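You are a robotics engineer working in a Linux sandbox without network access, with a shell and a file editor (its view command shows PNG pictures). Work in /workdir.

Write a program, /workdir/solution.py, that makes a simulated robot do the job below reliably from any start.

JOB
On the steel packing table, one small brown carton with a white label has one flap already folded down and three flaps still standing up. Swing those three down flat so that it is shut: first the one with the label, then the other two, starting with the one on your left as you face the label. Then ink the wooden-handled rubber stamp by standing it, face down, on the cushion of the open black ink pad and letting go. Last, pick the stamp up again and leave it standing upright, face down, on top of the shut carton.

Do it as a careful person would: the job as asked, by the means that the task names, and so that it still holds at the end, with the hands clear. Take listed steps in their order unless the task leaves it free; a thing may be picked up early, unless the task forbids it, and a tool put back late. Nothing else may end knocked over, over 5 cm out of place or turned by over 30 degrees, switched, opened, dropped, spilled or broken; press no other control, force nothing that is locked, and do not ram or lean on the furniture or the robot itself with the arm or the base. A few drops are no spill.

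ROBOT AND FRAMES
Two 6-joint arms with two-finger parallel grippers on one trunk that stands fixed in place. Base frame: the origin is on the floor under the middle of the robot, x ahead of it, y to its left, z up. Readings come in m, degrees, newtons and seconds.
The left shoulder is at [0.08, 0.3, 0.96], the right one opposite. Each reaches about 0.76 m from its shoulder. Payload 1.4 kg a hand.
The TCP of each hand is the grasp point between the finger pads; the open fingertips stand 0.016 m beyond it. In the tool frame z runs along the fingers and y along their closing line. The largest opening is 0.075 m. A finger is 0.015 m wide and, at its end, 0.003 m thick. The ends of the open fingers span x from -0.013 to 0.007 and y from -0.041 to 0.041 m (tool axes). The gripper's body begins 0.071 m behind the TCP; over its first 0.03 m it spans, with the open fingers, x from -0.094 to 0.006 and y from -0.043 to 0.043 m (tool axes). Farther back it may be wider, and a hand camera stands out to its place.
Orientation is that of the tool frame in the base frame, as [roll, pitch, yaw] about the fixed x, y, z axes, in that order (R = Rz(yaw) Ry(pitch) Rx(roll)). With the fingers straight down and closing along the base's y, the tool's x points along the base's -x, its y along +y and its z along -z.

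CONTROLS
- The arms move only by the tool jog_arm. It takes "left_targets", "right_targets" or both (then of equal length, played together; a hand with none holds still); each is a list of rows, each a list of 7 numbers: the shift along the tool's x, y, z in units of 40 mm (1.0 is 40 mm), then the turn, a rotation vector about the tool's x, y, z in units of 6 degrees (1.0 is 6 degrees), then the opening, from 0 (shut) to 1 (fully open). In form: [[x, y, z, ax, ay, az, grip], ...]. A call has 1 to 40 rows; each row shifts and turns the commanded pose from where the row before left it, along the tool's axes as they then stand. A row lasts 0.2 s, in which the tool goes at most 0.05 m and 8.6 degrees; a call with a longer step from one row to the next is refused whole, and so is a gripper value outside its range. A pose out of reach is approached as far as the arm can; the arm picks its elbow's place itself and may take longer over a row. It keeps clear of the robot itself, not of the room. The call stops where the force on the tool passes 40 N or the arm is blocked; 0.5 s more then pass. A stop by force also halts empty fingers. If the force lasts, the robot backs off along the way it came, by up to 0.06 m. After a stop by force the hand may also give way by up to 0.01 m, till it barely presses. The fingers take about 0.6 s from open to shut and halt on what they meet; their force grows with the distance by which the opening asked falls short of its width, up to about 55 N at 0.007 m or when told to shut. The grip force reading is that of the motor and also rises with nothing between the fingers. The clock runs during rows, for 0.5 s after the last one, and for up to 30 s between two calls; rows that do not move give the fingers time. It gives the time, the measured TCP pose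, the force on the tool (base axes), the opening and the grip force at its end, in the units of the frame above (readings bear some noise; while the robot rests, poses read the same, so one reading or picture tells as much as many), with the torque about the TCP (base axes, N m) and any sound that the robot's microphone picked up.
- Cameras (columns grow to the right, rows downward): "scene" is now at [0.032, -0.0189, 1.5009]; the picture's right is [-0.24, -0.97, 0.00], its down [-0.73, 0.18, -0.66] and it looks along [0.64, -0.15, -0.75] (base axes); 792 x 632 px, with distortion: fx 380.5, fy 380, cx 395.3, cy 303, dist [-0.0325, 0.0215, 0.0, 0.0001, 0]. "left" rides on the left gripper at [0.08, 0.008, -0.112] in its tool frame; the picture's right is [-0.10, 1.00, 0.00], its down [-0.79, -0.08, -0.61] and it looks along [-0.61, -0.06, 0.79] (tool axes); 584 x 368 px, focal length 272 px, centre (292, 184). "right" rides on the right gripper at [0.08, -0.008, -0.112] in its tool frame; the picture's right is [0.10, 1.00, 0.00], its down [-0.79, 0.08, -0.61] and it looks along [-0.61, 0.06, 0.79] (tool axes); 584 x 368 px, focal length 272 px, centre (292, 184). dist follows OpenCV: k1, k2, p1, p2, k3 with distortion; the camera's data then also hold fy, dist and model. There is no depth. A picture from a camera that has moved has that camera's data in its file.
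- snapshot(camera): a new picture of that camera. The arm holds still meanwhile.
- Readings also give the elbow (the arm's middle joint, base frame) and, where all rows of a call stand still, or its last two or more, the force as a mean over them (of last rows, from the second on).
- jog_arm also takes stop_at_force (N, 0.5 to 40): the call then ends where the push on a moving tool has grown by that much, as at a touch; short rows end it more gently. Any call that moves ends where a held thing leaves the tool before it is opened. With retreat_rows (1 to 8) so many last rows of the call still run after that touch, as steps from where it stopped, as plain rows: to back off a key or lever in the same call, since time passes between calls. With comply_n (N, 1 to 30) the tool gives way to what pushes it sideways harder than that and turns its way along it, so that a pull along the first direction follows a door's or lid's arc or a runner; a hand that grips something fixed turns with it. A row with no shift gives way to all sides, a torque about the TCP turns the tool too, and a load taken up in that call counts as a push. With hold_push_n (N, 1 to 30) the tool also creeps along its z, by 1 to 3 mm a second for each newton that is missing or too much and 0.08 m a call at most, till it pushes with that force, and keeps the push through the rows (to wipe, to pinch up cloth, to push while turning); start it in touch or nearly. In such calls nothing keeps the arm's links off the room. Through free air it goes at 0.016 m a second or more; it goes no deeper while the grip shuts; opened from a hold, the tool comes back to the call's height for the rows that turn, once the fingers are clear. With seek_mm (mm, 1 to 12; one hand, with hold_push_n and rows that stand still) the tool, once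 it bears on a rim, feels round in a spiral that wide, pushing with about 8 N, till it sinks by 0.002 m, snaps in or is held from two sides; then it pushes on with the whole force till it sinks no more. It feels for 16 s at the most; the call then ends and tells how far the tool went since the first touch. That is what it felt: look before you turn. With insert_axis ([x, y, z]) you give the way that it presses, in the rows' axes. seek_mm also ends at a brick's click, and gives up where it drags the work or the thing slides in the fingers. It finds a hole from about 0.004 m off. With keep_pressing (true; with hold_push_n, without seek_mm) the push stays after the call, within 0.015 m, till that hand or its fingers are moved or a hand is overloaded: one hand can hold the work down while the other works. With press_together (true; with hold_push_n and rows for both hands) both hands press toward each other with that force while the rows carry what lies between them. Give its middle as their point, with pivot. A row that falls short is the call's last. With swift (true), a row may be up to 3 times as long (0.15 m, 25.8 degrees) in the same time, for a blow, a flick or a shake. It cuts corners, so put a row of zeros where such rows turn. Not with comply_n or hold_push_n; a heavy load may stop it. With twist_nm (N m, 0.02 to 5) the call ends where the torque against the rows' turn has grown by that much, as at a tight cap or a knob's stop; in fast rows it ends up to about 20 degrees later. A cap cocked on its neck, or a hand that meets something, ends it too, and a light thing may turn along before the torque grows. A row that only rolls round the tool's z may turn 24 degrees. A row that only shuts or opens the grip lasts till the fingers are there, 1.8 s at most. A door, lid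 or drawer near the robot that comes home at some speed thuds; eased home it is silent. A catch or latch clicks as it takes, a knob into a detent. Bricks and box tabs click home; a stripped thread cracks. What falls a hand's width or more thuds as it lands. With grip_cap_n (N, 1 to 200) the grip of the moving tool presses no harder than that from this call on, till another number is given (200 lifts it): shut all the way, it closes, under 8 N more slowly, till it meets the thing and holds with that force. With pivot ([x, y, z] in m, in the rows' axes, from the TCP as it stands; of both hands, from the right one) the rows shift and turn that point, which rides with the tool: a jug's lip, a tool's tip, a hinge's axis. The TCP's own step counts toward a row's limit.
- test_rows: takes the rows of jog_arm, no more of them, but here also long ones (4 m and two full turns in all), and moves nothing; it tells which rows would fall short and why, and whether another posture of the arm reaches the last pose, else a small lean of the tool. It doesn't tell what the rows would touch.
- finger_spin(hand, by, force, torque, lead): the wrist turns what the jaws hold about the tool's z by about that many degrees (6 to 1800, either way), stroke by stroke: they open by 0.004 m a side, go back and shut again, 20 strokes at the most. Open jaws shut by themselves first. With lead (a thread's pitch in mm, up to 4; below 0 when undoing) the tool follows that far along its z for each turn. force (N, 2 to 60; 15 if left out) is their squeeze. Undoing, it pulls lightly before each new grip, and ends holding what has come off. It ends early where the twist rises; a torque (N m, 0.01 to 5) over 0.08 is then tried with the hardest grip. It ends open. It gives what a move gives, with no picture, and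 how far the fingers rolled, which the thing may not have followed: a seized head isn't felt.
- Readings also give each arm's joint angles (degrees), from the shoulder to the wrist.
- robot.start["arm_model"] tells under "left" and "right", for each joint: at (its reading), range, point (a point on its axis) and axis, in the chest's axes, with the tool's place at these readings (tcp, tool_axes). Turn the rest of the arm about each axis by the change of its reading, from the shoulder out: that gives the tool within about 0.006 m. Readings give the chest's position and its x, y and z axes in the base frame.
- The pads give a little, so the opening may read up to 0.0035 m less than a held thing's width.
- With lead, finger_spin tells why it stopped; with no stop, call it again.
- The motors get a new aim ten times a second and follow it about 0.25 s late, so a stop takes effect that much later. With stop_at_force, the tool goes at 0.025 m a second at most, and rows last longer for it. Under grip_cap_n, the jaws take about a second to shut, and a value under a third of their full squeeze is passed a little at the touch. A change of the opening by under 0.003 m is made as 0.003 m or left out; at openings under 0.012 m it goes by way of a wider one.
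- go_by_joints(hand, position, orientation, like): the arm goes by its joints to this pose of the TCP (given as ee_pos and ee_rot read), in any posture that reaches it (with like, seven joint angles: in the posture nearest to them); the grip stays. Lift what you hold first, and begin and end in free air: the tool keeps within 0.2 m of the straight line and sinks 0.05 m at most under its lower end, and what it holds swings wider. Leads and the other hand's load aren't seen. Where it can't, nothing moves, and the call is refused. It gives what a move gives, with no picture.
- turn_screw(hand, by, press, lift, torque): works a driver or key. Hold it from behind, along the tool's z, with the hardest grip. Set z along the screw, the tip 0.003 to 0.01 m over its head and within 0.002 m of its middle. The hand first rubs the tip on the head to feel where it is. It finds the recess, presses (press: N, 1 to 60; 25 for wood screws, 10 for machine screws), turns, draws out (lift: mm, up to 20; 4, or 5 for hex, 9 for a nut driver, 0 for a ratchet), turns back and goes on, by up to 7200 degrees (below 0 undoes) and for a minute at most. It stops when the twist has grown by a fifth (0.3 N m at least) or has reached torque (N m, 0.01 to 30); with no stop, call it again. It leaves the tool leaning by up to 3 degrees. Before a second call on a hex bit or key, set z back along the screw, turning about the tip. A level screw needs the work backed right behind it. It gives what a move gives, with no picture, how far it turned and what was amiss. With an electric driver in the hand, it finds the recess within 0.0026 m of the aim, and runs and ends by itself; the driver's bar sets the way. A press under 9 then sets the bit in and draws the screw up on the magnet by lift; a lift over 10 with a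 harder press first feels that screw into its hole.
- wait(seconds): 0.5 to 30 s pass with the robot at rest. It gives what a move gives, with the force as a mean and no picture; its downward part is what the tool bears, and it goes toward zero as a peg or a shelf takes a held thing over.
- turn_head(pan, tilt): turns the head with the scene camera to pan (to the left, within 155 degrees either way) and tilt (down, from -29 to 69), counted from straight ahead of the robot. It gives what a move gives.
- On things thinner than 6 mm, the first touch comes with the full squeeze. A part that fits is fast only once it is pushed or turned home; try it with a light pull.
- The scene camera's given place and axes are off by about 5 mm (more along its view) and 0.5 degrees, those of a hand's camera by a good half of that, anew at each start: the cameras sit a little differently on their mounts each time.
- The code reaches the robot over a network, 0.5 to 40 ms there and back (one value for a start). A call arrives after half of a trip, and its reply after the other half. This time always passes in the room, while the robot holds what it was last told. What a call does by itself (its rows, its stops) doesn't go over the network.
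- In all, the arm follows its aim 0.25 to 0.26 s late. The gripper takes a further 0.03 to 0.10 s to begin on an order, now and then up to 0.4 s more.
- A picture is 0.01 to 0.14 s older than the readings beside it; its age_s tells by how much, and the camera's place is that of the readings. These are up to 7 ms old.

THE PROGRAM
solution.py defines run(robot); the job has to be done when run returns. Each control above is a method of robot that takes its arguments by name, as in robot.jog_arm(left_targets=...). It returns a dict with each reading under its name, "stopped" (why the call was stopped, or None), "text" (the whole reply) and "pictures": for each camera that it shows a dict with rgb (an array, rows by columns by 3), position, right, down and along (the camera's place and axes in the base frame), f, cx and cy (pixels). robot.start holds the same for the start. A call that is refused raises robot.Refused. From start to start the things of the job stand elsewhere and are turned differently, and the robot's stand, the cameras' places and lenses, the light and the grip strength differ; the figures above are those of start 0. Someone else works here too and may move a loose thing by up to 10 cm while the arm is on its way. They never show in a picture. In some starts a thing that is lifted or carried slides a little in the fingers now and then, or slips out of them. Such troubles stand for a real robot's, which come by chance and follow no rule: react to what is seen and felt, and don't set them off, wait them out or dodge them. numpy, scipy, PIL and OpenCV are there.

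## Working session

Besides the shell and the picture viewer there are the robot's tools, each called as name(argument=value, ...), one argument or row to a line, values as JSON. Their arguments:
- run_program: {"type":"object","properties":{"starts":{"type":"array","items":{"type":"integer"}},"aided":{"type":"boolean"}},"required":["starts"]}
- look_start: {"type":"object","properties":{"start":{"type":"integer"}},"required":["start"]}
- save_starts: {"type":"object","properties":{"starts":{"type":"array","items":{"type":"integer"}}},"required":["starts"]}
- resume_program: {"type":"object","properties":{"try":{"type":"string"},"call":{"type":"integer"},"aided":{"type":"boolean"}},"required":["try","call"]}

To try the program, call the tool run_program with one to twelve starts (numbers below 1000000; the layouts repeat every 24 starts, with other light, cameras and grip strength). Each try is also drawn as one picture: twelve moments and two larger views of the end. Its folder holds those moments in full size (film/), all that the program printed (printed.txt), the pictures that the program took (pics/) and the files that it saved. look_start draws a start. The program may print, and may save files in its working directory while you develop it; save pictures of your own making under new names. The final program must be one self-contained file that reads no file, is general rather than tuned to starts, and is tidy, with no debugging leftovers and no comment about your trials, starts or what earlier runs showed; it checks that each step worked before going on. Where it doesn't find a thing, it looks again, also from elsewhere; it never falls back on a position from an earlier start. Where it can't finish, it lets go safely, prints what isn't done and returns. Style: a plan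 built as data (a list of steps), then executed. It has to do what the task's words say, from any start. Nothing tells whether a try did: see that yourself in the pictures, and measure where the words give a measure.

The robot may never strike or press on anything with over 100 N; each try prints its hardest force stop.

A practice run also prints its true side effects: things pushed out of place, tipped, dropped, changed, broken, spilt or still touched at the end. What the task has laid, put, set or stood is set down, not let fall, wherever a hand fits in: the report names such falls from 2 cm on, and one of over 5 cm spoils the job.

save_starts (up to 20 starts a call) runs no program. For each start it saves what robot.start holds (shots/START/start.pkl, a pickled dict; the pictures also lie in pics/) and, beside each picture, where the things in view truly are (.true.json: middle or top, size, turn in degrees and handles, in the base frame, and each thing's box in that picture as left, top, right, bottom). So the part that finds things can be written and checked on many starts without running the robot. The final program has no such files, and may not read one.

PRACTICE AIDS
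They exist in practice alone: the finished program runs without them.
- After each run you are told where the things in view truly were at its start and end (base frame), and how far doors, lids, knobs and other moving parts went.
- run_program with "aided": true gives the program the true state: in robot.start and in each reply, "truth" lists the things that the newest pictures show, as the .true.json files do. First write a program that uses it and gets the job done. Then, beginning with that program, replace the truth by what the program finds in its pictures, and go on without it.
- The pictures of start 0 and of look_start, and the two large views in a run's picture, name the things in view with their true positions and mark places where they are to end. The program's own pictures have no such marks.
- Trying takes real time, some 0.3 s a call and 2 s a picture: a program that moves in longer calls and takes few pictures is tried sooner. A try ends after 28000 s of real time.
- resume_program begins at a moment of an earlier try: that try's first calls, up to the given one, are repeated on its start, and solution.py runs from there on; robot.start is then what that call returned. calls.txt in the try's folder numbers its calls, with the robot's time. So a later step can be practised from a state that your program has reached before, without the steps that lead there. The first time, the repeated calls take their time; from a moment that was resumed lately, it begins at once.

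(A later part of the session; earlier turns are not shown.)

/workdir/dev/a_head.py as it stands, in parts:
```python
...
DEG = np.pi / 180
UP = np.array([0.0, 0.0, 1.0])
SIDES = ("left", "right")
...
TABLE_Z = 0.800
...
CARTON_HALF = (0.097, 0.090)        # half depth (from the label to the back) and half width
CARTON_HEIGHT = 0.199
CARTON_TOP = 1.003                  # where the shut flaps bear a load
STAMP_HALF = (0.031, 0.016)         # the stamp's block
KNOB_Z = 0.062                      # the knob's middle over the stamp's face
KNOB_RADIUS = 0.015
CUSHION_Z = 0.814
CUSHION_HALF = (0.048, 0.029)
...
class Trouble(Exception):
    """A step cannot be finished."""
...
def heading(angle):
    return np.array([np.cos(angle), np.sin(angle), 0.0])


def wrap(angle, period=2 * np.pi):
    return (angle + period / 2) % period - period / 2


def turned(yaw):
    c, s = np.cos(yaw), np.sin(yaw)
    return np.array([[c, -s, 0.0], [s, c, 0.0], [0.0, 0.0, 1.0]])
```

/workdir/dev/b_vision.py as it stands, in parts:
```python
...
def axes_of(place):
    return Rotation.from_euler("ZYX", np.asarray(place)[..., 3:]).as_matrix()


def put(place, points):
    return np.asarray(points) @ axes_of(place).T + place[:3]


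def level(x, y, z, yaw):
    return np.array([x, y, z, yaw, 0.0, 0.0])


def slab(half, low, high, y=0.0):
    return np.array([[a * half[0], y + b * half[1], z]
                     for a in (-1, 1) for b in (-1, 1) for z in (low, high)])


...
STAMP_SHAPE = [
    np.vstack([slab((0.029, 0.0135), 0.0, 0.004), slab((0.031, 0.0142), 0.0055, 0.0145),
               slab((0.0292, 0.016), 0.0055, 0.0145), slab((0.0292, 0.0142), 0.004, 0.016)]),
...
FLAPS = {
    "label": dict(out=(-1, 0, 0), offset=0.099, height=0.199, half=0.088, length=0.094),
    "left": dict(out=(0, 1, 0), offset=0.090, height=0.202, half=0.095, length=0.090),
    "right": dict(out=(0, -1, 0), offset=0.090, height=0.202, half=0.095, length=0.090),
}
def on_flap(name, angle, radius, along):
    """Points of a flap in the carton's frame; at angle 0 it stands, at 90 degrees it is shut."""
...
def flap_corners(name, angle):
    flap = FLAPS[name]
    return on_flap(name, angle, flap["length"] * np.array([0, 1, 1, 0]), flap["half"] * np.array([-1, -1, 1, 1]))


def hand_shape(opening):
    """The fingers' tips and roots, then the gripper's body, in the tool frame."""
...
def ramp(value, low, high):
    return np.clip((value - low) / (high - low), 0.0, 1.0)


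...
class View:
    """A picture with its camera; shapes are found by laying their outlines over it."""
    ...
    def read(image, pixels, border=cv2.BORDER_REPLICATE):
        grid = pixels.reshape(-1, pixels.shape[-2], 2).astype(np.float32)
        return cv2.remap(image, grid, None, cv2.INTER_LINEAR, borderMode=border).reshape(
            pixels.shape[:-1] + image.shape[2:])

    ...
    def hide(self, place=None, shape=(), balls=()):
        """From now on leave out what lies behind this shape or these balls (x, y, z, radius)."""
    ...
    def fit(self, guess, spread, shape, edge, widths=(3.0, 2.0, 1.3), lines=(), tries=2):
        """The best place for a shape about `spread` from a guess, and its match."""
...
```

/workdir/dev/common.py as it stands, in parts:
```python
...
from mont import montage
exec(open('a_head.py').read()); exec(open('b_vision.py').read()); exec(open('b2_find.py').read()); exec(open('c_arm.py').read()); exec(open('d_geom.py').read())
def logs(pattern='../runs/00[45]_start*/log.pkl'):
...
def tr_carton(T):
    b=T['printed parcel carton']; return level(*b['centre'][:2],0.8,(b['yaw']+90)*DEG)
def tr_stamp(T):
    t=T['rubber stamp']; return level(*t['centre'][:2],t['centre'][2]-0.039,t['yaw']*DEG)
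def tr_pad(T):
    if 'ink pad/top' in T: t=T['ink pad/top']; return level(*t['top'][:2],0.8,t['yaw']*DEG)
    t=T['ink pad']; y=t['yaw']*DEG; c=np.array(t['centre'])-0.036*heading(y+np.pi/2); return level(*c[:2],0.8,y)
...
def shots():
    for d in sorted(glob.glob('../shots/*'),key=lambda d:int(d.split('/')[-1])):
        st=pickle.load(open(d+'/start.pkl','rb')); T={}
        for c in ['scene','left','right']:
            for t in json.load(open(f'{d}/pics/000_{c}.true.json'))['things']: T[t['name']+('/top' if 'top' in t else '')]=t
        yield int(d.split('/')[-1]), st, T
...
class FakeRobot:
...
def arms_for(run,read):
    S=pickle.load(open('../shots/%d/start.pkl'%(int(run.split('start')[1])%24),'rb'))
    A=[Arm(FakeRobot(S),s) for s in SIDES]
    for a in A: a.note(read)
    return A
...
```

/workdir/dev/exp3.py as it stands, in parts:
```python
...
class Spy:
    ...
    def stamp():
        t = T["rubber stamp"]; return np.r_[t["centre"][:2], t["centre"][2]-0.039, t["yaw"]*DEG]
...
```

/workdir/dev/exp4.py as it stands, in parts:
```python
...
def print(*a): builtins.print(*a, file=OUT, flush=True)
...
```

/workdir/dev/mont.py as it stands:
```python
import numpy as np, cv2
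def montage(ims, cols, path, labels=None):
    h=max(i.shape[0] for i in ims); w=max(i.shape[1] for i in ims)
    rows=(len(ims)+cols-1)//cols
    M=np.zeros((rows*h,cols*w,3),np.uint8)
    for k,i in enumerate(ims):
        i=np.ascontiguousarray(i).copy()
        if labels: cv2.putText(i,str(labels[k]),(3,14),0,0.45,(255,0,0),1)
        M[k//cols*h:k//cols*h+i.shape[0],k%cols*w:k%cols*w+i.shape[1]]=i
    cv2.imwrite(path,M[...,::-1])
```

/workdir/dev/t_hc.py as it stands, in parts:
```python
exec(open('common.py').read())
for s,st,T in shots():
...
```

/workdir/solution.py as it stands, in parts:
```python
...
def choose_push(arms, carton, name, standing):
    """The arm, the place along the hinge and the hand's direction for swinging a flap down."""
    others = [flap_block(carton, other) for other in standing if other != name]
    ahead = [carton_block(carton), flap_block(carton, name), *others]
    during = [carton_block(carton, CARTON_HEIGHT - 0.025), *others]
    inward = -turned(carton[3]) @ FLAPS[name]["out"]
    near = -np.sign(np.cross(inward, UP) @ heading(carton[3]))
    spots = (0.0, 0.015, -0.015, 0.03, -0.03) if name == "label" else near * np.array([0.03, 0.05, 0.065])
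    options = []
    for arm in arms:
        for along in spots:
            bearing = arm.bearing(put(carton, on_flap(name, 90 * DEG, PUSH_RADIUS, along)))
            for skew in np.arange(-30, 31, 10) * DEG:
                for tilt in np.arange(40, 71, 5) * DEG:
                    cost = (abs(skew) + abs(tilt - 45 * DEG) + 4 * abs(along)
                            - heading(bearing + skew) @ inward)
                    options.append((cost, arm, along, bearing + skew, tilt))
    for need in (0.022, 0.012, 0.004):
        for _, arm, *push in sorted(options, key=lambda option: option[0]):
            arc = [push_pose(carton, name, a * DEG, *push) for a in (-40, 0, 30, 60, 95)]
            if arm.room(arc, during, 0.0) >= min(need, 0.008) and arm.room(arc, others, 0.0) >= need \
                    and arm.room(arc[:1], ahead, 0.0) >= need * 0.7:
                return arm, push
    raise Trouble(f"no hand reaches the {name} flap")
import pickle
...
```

```bash
cd /workdir/dev; cat > c_arm.py <<'E'


# ---------------------------------------------------------------- arms

def tool_axes(azimuth, tilt):
    c, s = np.cos(tilt), np.sin(tilt)
    return turned(azimuth) @ np.array([[-c, 0.0, s], [0.0, 1.0, 0.0], [-s, 0.0, -c]])


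def make_pose(point, azimuth, tilt):
    return np.array([*point, azimuth, tilt])


def shifted(pose, shift):
    return make_pose(pose[:3] + shift, *pose[3:])


def backed_off(pose, distance):
    return shifted(pose, -distance * tool_axes(*pose[3:])[:, 2])


def fill_in(poses, step=0.03, turn=6 * DEG):
    """Poses along the straight lines between the given ones, without the first."""
    out = []
    for a, b in zip(poses, poses[1:]):
        d = b - a
        n = int(np.ceil(max(np.linalg.norm(d[:3]) / step, np.hypot(*d[3:]) / turn, 1e-9)))
        out += [a + d * (i + 1) / n for i in range(n)]
    return out


class Block:
    """An upright box that the arm keeps clear of."""

    def __init__(self, centre, yaw, half):
        self.centre, self.axes, self.half = np.array(centre), turned(yaw), np.array(half)

    def distance(self, points):
        d = np.abs((points - self.centre) @ self.axes) - self.half
        return np.linalg.norm(np.maximum(d, 0), axis=-1) + np.minimum(d.max(axis=-1), 0)


TABLE = Block([1.25, 0.0, TABLE_Z - 0.05], 0.0, [1.0, 2.0, 0.05])


def hand_balls(opening):
    """Balls (x, y, z, radius; tool frame) round the hand and its camera."""
    balls = [(-0.044, 0, -0.13, 0.040), (-0.044, 0, -0.17, 0.045),
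             (0.04, 0, -0.118, 0.014), (0.085, 0, -0.118, 0.020)]
    for side in (-1, 1):
        balls += [(-0.003, side * (opening / 2 + 0.002), 0.008, 0.010),
                  (-0.012, side * (opening / 2 + 0.004), -0.020, 0.016),
                  (-0.015, side * (opening / 2 + 0.006), -0.050, 0.020),
                  (-0.045, side * (opening / 2 + 0.006), -0.055, 0.020),
                  (-0.015, side * 0.035, -0.088, 0.025), (-0.072, side * 0.035, -0.088, 0.025)]
    return balls


class Arm:
    """One arm: where it can reach, what its camera shows, and moves through hand poses.

    Its poses are those at which the scene camera would see the hand: the readings plus `offset`."""

    def __init__(self, robot, side):
        self.robot, self.side = robot, side
        start, keep = robot.start, [0, 1, 3, 4, 5, 6]
        model = start["arm_model"][side]
        chest, frame = np.array(start["chest position"]), np.array(start["chest axes"])
        points = np.array(model["point"])[keep] @ frame + chest
        axes = np.array(model["axis"])[keep] @ frame
        tcp = np.array(model["tcp"]) @ frame + chest
        tool = (np.array(model["tool_axes"]) @ frame).T
        wrist = points[5] + axes[5] * ((points[4] - points[5]) @ axes[5])
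        self.wrist = tool.T @ (wrist - tcp)
        self.base = np.array([*points[0, :2], points[1, 2]])
        self.lengths = np.linalg.norm(np.diff([self.base, *points[1:4], wrist], axis=0), axis=1)
        self.sense = np.sign([axes[0, 2], 1, 1, 1, axes[4] @ np.cross(axes[3], tool[:, 2]),
                              axes[5] @ tool[:, 2]])
        self.at = np.array(model["at"])[keep] * DEG
        self.range = np.array(model["range"])[keep] * DEG
        self.offset = np.zeros(3)
        self.zero = self.posture(tcp, tool)[0]
        self.rest = self.reaching(np.sign(self.base[1]) * 60 * DEG, 0.28, 1.0, 20 * DEG)
        self.grip = 1.0
        self.load = []
        self.camera_shift, self.camera_match = np.zeros(3), 0.3
        self.note(start)
        self.aim_where_it_is()
        self.view_of(start["pictures"][side])

    # Where it is and where it can go

    def note(self, reply):
        self.point = reply[self.side + "_ee_pos"] + self.offset
        self.axes = Rotation.from_euler("xyz", reply[self.side + "_ee_rot"], degrees=True).as_matrix()
        self.opening = reply[self.side + "_grip_width"]

    def correct(self, shift):
        """The hand was seen to be this far from where it was thought to be."""
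        self.offset, self.point, self.aim = self.offset + shift, self.point + shift, shifted(self.aim, shift)

    @property
    def place(self):
        return np.r_[self.point, Rotation.from_matrix(self.axes).as_euler("ZYX")]

    def bearing(self, point):
        return np.arctan2(*(point[:2] - self.base[:2])[::-1])

    def reaching(self, bearing, radius, height, tilt):
        point = self.base + radius * heading(bearing)
        return make_pose([*point[:2], height], bearing, tilt)

    def posture(self, point, axes):
        """Inverse kinematics: link angles, spare reach, and the elbow's and forearm's ends."""
        shoulder, upper, fore, link = self.lengths
        wrist = point - self.offset + axes @ self.wrist - self.base
        swing = np.arctan2(wrist[1], wrist[0])
        plane = turned(swing)
        x, y, z = axes.T @ plane
        pitch = np.arctan2(-z[2], z[0])
        c, s = np.cos(pitch), np.sin(pitch)
        lean = np.arctan2(-z[1], c * z[0] - s * z[2])
        roll = np.arctan2(s * y[0] + c * y[2], -s * x[0] - c * x[2])
        r, h = np.hypot(*wrist[:2]) - link * c - shoulder, wrist[2] + link * s
        span = np.hypot(r, h)
        bend = np.arccos(np.clip((span ** 2 - upper ** 2 - fore ** 2) / (2 * upper * fore), -1, 1))
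        lift = np.arctan2(-h, r) - np.arctan2(fore * np.sin(bend), upper + fore * np.cos(bend))
        ends = np.array([[shoulder + upper * np.cos(lift), 0, -upper * np.sin(lift)],
                         [shoulder + r, 0, h]]) @ plane.T + self.base + self.offset
        angles = np.array([swing, lift, bend, pitch - lift - bend, lean, roll])
        return angles, upper + fore - span, ends

    def room(self, poses, blocks, opening=None):
        """For each pose, the least gap to the blocks and to the limits of the arm's reach."""
        if opening is None:
            opening = 2 * KNOB_RADIUS if self.load else 0.075 * self.grip
        balls = np.array(hand_balls(opening) + self.load)
        radii = np.r_[balls[:, 3], [0.05] * 5]
        points, limits = [], []
        for pose in poses:
            axes = tool_axes(*pose[3:])
            angles, spare, ends = self.posture(pose[:3], axes)
            joints = self.at + self.sense * wrap(angles - self.zero)
            slack = min(*(joints - self.range[:, 0]), *(self.range[:, 1] - joints), 74 * DEG - abs(angles[4]))
            limits.append(min(spare, 0.2 * slack))
            points.append(np.vstack([balls[:, :3] @ axes.T + pose[:3], np.linspace(*ends, 5)]))
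        return np.min([limits] + [(block.distance(np.array(points)) - radii).min(axis=1) for block in blocks], axis=0)

    def route(self, goal, blocks):
        """The shortest of some ways to the goal that keep clear of the blocks, or None."""
        start = self.aim
        tight = self.room([start, goal], blocks) - 0.003

        def stations(pose):
            bearing, radius = self.bearing(pose), np.linalg.norm(pose[:2] - self.base[:2])
            for pull in (0.0, 0.08, 0.16, 0.26):
                for rise in (0.0, 0.06, 0.14, 0.22):
                    tilt = pose[4] if self.load else max(pose[4], min(3 * rise, 0.7))
                    via = self.reaching(bearing, max(radius - pull, 0.26), pose[2] + rise, tilt)
                    yield make_pose(via[:3], pose[3] if pull < 0.1 else bearing, tilt)

        def gap(way):
            """The least room on the way, leaving out the stretches that lead away from tight ends."""
            path = np.array(fill_in([start, *way]))
            room = self.room(path, blocks)
            allowed = np.min([end + 0.2 * np.linalg.norm(path[:, :3] - pose[:3], axis=1)
                              for end, pose in zip(tight, (start, goal))], axis=0)
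            return np.where(room >= allowed, 1.0, room).min()

        ways = [[a, b, goal] for a in stations(start) for b in stations(goal)]
        ways.sort(key=lambda way: np.linalg.norm(np.diff([start, *way], axis=0)[:, :3], axis=1).sum())
        gaps = []
        for way in ways:
            gaps.append(gap(way))
            if gaps[-1] >= 0.03:
                break
        return ways[np.argmax(gaps)] if max(gaps) >= 0.006 else None

    # Seeing

    def balls(self):
        """Balls round the arm as it stands, from the gripper's body to the shoulder."""
        def chain(a, b, radius, count=8):
            return [(*point, radius) for point in np.linspace(a, b, count)]

        elbow, forearm = self.posture(self.point, self.axes)[2]
        body, wrist, camera = put(self.place, [[-0.044, 0, -0.11], self.wrist, [0.09, 0, -0.12]])
        return (chain(body, wrist, 0.045) + chain(body, camera, 0.014) + [(*camera, 0.026)]
                + chain(wrist, forearm, 0.05, 3) + chain(forearm, elbow, 0.055) + chain(elbow, self.base, 0.06))

    def view_of(self, picture):
        """The hand camera's view without the hand; the open fingers show how the camera sits."""
        view, hand = View(picture), hand_shape(self.opening)
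        view.place += self.offset
        if self.opening > 0.07 and self.camera_match < 0.38:
            seen, match = view.fit(self.place, [0.004] * 3 + [0] * 3, hand[:4], black_edge, (5, 3, 2, 1.3))
            if match > self.camera_match:
                self.camera_shift, self.camera_match = (self.point - seen[:3]) @ self.axes, match
        view.place += self.axes @ self.camera_shift
        view.hide(self.place, hand)
        return view

    def look(self):
        return self.view_of(self.robot.snapshot(camera=self.side)["pictures"][self.side])

    # Moving

    def aim_where_it_is(self):
        azimuth = np.arctan2(-self.axes[0, 1], self.axes[1, 1])
        tilt = np.arctan2(self.axes[:, 2] @ heading(azimuth), -self.axes[2, 2])
        self.aim, self.aim_axes = make_pose(self.point, azimuth, tilt), self.axes

    def move(self, poses, step=0.03, **options):
        """Go through the poses in straight lines."""
        path = fill_in([self.aim, *poses], step)
        for first in range(0, len(path), 40):
            rows, aim, aim_axes = [], self.aim, self.aim_axes
            for pose in path[first:first + 40]:
                axes = tool_axes(*pose[3:])
                shift = aim_axes.T @ (pose[:3] - aim[:3])
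                turn = Rotation.from_matrix(aim_axes.T @ axes).as_rotvec()
                rows.append([*map(float, shift / 0.04), *map(float, turn / (6 * DEG)), self.grip])
                aim, aim_axes = pose, axes
            reply = self.robot.jog_arm(**{self.side + "_targets": rows}, **options)
            self.aim, self.aim_axes = aim, aim_axes
            self.note(reply)
            if reply["stopped"]:
                self.aim_where_it_is()
                raise Trouble(f"the {self.side} arm was stopped: {reply['stopped']}")

    def set_grip(self, grip, **options):
        self.grip = float(grip)
        self.move([self.aim] * 5, **options)

    def settle(self, point, within=0.002, tries=4):
        """Make up for the soft joints: shift the aim till the hand is at the point."""
        for _ in range(tries):
            miss = point - self.point
            if np.linalg.norm(miss) < within:
                return
            self.move([shifted(self.aim, miss)], 0.008)

    def sink(self, floor):
        """Lower the hand gently till it rests on something; False if it gets to the floor's height."""
        heights = [np.inf, self.point[2]]
        while self.point[2] > floor:
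            self.move([shifted(self.aim, -0.005 * UP)], 0.003)
            heights.append(self.point[2])
            lag = self.point[2] - self.aim[2]
            if lag > 0.032 or lag > 0.02 and heights[-3] - heights[-1] < 0.002:
                self.move([shifted(self.aim, (lag - 0.008) * UP)], 0.008)
                return True
        return False

    def travel(self, goal, blocks):
        way = self.route(goal, blocks)
        if way is None:
            raise Trouble(f"the {self.side} arm has no clear way")
        for pose in way:
            if not np.allclose(pose, self.aim, atol=1e-4):
                self.move([pose], 0.02 if self.load else 0.03)
E
cat > d_geom.py <<'E'


# ---------------------------------------------------------------- ways to handle the things

FINGERTIP = np.array([0.007, 0.0, 0.016])       # the shut fingers' lower corner, tool frame
PUSH_RADIUS = 0.062                             # how far from its hinge a flap is pushed
GRASP = np.array([-0.005, 0.0, -0.002])         # where the knob's middle lies in the fingers
STAND_OFF = 0.07                                # from how far the open hand comes to the stamp
HOVER = 0.032                                   # how high the stamp is brought over its goal


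def flap_block(carton, name):
    corners = flap_corners(name, 0.0)
    low, high = corners.min(axis=0), corners.max(axis=0)
    return Block(put(carton, (low + high) / 2), carton[3], (high - low) / 2 + 0.002)


def carton_block(carton, height=CARTON_TOP - TABLE_Z):
    return Block(put(carton, height / 2 * UP), carton[3], [*CARTON_HALF, height / 2])


def stamp_block(stamp):
    return Block(put(stamp, 0.039 * UP), stamp[3], [*STAMP_HALF, 0.039])


def push_pose(carton, name, angle, along, azimuth, tilt):
    point = put(carton, on_flap(name, angle, PUSH_RADIUS, along))
    return make_pose(point - tool_axes(azimuth, tilt) @ FINGERTIP, azimuth, tilt)


def push_start(carton, name, *push):
    return shifted(push_pose(carton, name, -40 * DEG, *push), 0.015 * turned(carton[3]) @ FLAPS[name]["out"])


def choose_push(arms, carton, name, standing):
    """The arm, the place along the hinge and the hand's direction for swinging a flap down."""
    others = [flap_block(carton, other) for other in standing if other != name]
    ahead = [carton_block(carton), flap_block(carton, name), *others]
    below = [carton_block(carton, CARTON_HEIGHT - 0.025)]
    inward = -turned(carton[3]) @ FLAPS[name]["out"]
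    near = -np.sign(np.cross(inward, UP) @ heading(carton[3]))
    spots = (0.0, 0.015, -0.015, 0.03, -0.03) if name == "label" else near * np.array([0.03, 0.05, 0.065])
    options = []
    for arm in arms:
        for along in spots:
            bearing = arm.bearing(put(carton, on_flap(name, 90 * DEG, PUSH_RADIUS, along)))
            for skew in np.arange(-30, 31, 10) * DEG:
                for tilt in np.arange(35, 71, 5) * DEG:
                    cost = (abs(skew) + abs(tilt - 45 * DEG) + 4 * abs(along)
                            - heading(bearing + skew) @ inward)
                    options.append((cost, arm, along, bearing + skew, tilt))
    for need in (0.022, 0.012, 0.005):
        for _, arm, *push in sorted(options, key=lambda option: option[0]):
            arc = [push_pose(carton, name, angle * DEG, *push) for angle in (-20, 0, 30, 60, 95)]
            if (arm.room([push_start(carton, name, *push)], ahead, 0.0).min() >= need
                    and arm.room(arc, others, 0.0).min() >= need
                    and arm.room(arc, below, 0.0).min() >= need / 3):
                return arm, push
    raise Trouble(f"no hand reaches the {name} flap")


def grasp_pose(stamp, azimuth, tilt):
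    return make_pose(put(stamp, KNOB_Z * UP) - tool_axes(azimuth, tilt) @ GRASP, azimuth, tilt)


SKEWS = np.arange(-80, 81, 5) * DEG             # the hand's azimuth less the arm's bearing


def grasp_costs(arm, stamp, tilt, blocks):
    """How awkward each skew is for taking or leaving the stamp at that place."""
    poses = [grasp_pose(stamp, arm.bearing(stamp) + skew, tilt) for skew in SKEWS]
    poses += [backed_off(pose, STAND_OFF) for pose in poses] + [shifted(pose, HOVER * UP) for pose in poses]
    room = arm.room(poses, blocks, 0.075).reshape(3, -1).min(axis=0)
    return np.where(room > 0.006, np.abs(SKEWS) + 3 * ramp(room, 0.035, 0.005) ** 2, np.inf)


def choose_carry(arms, stamp, goals, blocks):
    """The arm, its tilt, its azimuth at the stamp, the goal and its azimuth there; or None.

    A goal is a place, how far the stamp's yaw may differ from it, and a cost."""
    best, least = None, np.inf
    for arm in arms:
        for tilt in np.arange(20, 71, 5) * DEG:
            taking = grasp_costs(arm, stamp, tilt, blocks) + 0.5 * abs(tilt - 40 * DEG)
            for goal, slack, cost in goals:
                if taking.min() + cost >= least:
                    continue
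                first, second = arm.bearing(stamp) + SKEWS, arm.bearing(goal) + SKEWS
                askew = np.abs(wrap(stamp[3] + second - first[:, None] - goal[3], np.pi))
                costs = (cost + taking[:, None] + grasp_costs(arm, goal, tilt, blocks)
                         + 0.4 * np.abs(SKEWS - SKEWS[:, None]) + np.where(askew <= slack, (askew / slack) ** 2, np.inf))
                i, j = np.unravel_index(costs.argmin(), costs.shape)
                if costs[i, j] < least:
                    best, least = (arm, tilt, first[i], goal, second[j]), costs[i, j]
    return best


def cushion_goals(pad):
    return [(level(*pad[:2], CUSHION_Z, pad[3]), 14 * DEG, 0.0)]


def carton_goals(carton):
    """Places on the left flap, which lies flattest, or else on the right one."""
    return [(level(*put(carton, [-forward, side * 0.045, 0])[:2], CARTON_TOP, carton[3]), np.pi,
             12 * forward + 0.3 * (side < 0))
            for forward in (0.0, 0.025, 0.05) for side in (1, -1)]


def cushion_margin(pad, stamp):
    """How far the stamp's face keeps inside the cushion's edges."""
    corners = (put(stamp, slab(FACE_HALF, 0.0, 0.0)) - pad[:3]) @ axes_of(pad)
    return (CUSHION_HALF - np.abs(corners[:, :2])).min()
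E
python - <<'E'
s=open('a_head.py').read()
s=s.replace("KNOB_Z = 0.062","FACE_HALF = (0.029, 0.0135)         # its rubber face\nKNOB_Z = 0.062")
open('a_head.py','w').write(s)
s=open('b_vision.py').read()
s=s.replace("slab((0.029, 0.0135), 0.0, 0.004)","slab(FACE_HALF, 0.0, 0.004)")
open('b_vision.py','w').write(s)
s=open('common.py').read()
s=s.replace("    A=[Arm(FakeRobot(S),s) for s in SIDES]\n","    A=make_arms(S)\n")
s+='''
def make_arms(S):
    keep=Arm.view_of; Arm.view_of=lambda *a:None
    A=[Arm(FakeRobot(S),s) for s in SIDES]; Arm.view_of=keep
    return A
'''
open('common.py','w').write(s)
E
cat > t_plan.py <<'E'
exec(open('common.py').read())
for s,S,T in shots():
    if s%2!=int(sys.argv[1]): continue
    t=time.time(); A=make_arms(S); c=tr_carton(T); o=[s]; standing=['label','left','right']
    try: pad=tr_pad(T); st=tr_stamp(T)
    except KeyError: print(s,'no truth'); continue
    B=lambda: [TABLE,carton_block(c)]+[flap_block(c,n) for n in standing]
    g=[]
    for a in A:
        up=make_pose([*a.aim[:2],max(a.aim[2],0.97)],*a.aim[3:])
        g.append(a.room(fill_in([a.aim,up,a.reaching(a.bearing(a.aim),0.26,1.0,15*DEG),a.rest]),B()).min()); a.aim=a.rest
    o.append('%.3f'%min(g))
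    for n in list(standing):
        a,p=choose_push(A,c,n,standing); a.grip=0; w=a.route(push_start(c,n,*p),B()); standing.remove(n)
        e=push_pose(c,n,90*DEG,*p); a.aim=make_pose([*e[:2],1.08],*e[3:]); w2=a.route(a.rest,B()); a.aim=a.rest
        o.append('%s %.0f %.0f/%.0f%s%s'%(a.side[0],p[0]*1000,p[1]/DEG,p[2]/DEG,'' if w else ' NOWAY','' if w2 else ' NOBACK'))
    for goals in (cushion_goals(pad),carton_goals(c)):
        r=choose_carry(A,st,goals,B())
        if r is None: o.append('NONE'); break
        a,tilt,a1,goal,a2=r; a.grip=1; g1=grasp_pose(st,a1,tilt); g2=grasp_pose(goal,a2,tilt)
        w=[a.route(backed_off(g1,0.07),B()+[stamp_block(st)])]
        a.aim=shifted(g1,0.045*UP); a.load=[(*((put(st,[x,0,0.012])-g1[:3])@tool_axes(a1,tilt)),0.018) for x in (-0.018,0,0.018)]
        w.append(a.route(shifted(g2,HOVER*UP),B())); a.load=[]
        room=a.room([g1,g2],B(),0.075)
        o.append('%s t%.0f %.0f>%.0f y%.0f u%.0f r%s'%(a.side[0],tilt/DEG,(a1-a.bearing(st))/DEG,(a2-a.bearing(goal))/DEG,wrap(st[3]+a2-a1-goal[3],np.pi)/DEG,(goal[0]-c[0])*1000*(goal[2]>1),(room*1000).round().astype(int)))
        st=level(*goal[:3],st[3]+a2-a1); a.aim=backed_off(g2,0.07); w.append(a.route(a.rest,B()+[stamp_block(st)])); a.aim=a.rest
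        if not all(w): o.append('NOWAY%s'%[bool(x) for x in w])
    print(*o,'%.0fs'%(time.time()-t),sep=' | ',flush=True)
E
(python t_plan.py 0 > /tmp/a.txt 2>&1 &  python t_plan.py 1 > /tmp/b.txt 2>&1; wait); cat /tmp/a.txt /tmp/b.txt | sort -n
```

```text
0 | 0.000 | r 0 2/45 | l 50 -54/70 | r -30 8/45 | l t55 30>-45 y2 u0 r[31 40] | r t40 0>0 y71 u-2 r[57 43] | 4s
1 | 0.033 | l 15 -13/45 | l 30 -19/45 | r -30 34/60 | l t40 50>-30 y1 u0 r[43 36] | l t60 0>0 y-69 u-2 r[29 39] | 3s
2 | 0.030 | r -15 17/55 | l 30 -29/60 | r -30 23/55 | l t60 -20>0 y-0 u0 r[20 24] | l t65 0>0 y52 u-52 r[23 46] | 2s
3 | 0.034 | l 15 -19/45 | l 30 -14/45 | r -50 43/55 | l t45 10>-5 y2 u0 r[40 43] | l t50 0>0 y-40 u-2 r[47 44] | 2s
4 | 0.034 | r -15 16/45 | l 50 -45/60 | r -30 11/45 | l t40 -40>0 y-4 u0 r[43 41] | r t55 -5>0 y74 u-2 r[33 45] | 4s
5 | 0.033 | l 30 -29/45 | l 30 -24/45 | r -30 35/50 | l t55 -40>0 y-3 u0 r[35 42] | l t55 0>0 y77 u-2 r[42 45] | 2s
6 | 0.033 | r -30 35/50 | l 30 -28/45 | r -50 31/45 | l t45 25>-15 y4 u0 r[44 45] | l t60 0>0 y88 u-2 r[36 37] | 2s
7 | 0.034 | l 15 -27/40 | l 30 -23/45 | r -30 36/50 | l t40 0>-40 y0 u0 r[43 57] | l t50 0>0 y12 u-2 r[58 44] | 3s
8 | 0.033 | r -30 34/55 | l 30 -25/50 | r -50 30/50 | l t60 -15>0 y-4 u0 r[22 23] | l t65 0>0 y41 u-2 r[23 27] | 2s
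9 | 0.034 | r -15 30/40 | l 50 -35/45 | r -30 26/45 | l t40 -70>5 y-3 u0 r[43 57] | l t60 0>0 y-57 u-2 r[36 39] | 3s
10 | 0.034 | r -15 14/45 | l 30 -44/65 | r -30 9/45 | l t55 25>-15 y4 u0 r[35 45] | l t65 0>0 y-43 u-52 r[23 32] | 3s
11 | 0.033 | r -15 25/45 | l 50 -39/50 | r -30 20/45 | l t40 70>-15 y0 u0 r[43 46] | l t60 0>0 y-73 u-27 r[36 45] | 3s
12 | 0.033 | r -30 32/55 | l 65 -29/45 | r -65 29/45 | l t40 0>-20 y0 u0 r[43 33] | l t60 0>0 y-53 u-27 r[31 45] | 3s
13 | 0.034 | l 30 -32/45 | l 30 -27/45 | r -50 33/45 | l t40 -20>0 y-1 u0 r[43 37] | l t55 0>0 y60 u-2 r[40 45] | 2s
14 | 0.034 | r -15 15/45 | l 50 -50/55 | r -30 9/45 | l t40 -5>20 y-5 u0 r[43 57] | r t45 0>0 y67 u-2 r[46 44] | 5s
15 | 0.005 | r -15 23/45 | l 30 -44/50 | r -30 18/45 | r t50 0>-5 y1 u0 r[44 26] | l t60 0>0 y69 u-2 r[36 45] | 5s
16 | 0.022 | r -15 22/45 | l 30 -45/50 | r -30 16/45 | l t40 -5>0 y-1 u0 r[43 57] | r t50 -5>0 y77 u-2 r[29 44] | 4s
17 | 0.034 | l 15 -25/40 | l 30 -20/45 | r -50 39/50 | l t55 20>-30 y5 u0 r[35 40] | l t50 0>0 y77 u-2 r[45 44] | 2s
18 | 0.032 | r -30 30/50 | l 50 -31/50 | r -30 24/50 | l t55 30>-15 y2 u0 r[35 49] | l t60 0>0 y-66 u-52 r[36 45] | 2s
19 | 0.011 | r -15 21/45 | l 50 -42/55 | r -30 16/45 | l t55 70>-10 y6 u0 r[35 40] | l t65 0>0 y-17 u-28 r[23 46] | 3s
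20 | 0.033 | l 30 -28/50 | l 50 -24/45 | r -30 31/55 | l t50 30>-20 y0 u0 r[44 44] | l t60 0>0 y8 u-2 r[36 37] | 2s
21 | 0.034 | l 15 -17/45 | l 30 -12/45 | r -50 44/60 | l t55 0>-20 y2 u0 r[35 31] | l t45 -5>0 y-38 u-2 r[24 44] | 4s
22 | 0.016 | l 15 -21/45 | l 30 -16/45 | r -50 42/55 | l t40 -75>25 y-3 u0 r[37 57] | l t50 0>0 y67 u-2 r[58 44] | 2s
23 | 0.034 | r -15 17/45 | l 30 -43/60 | r -30 12/45 | l t45 60>0 y1 u0 r[44 40] | l t65 0>0 y-79 u-52 r[23 46] | 2s
```

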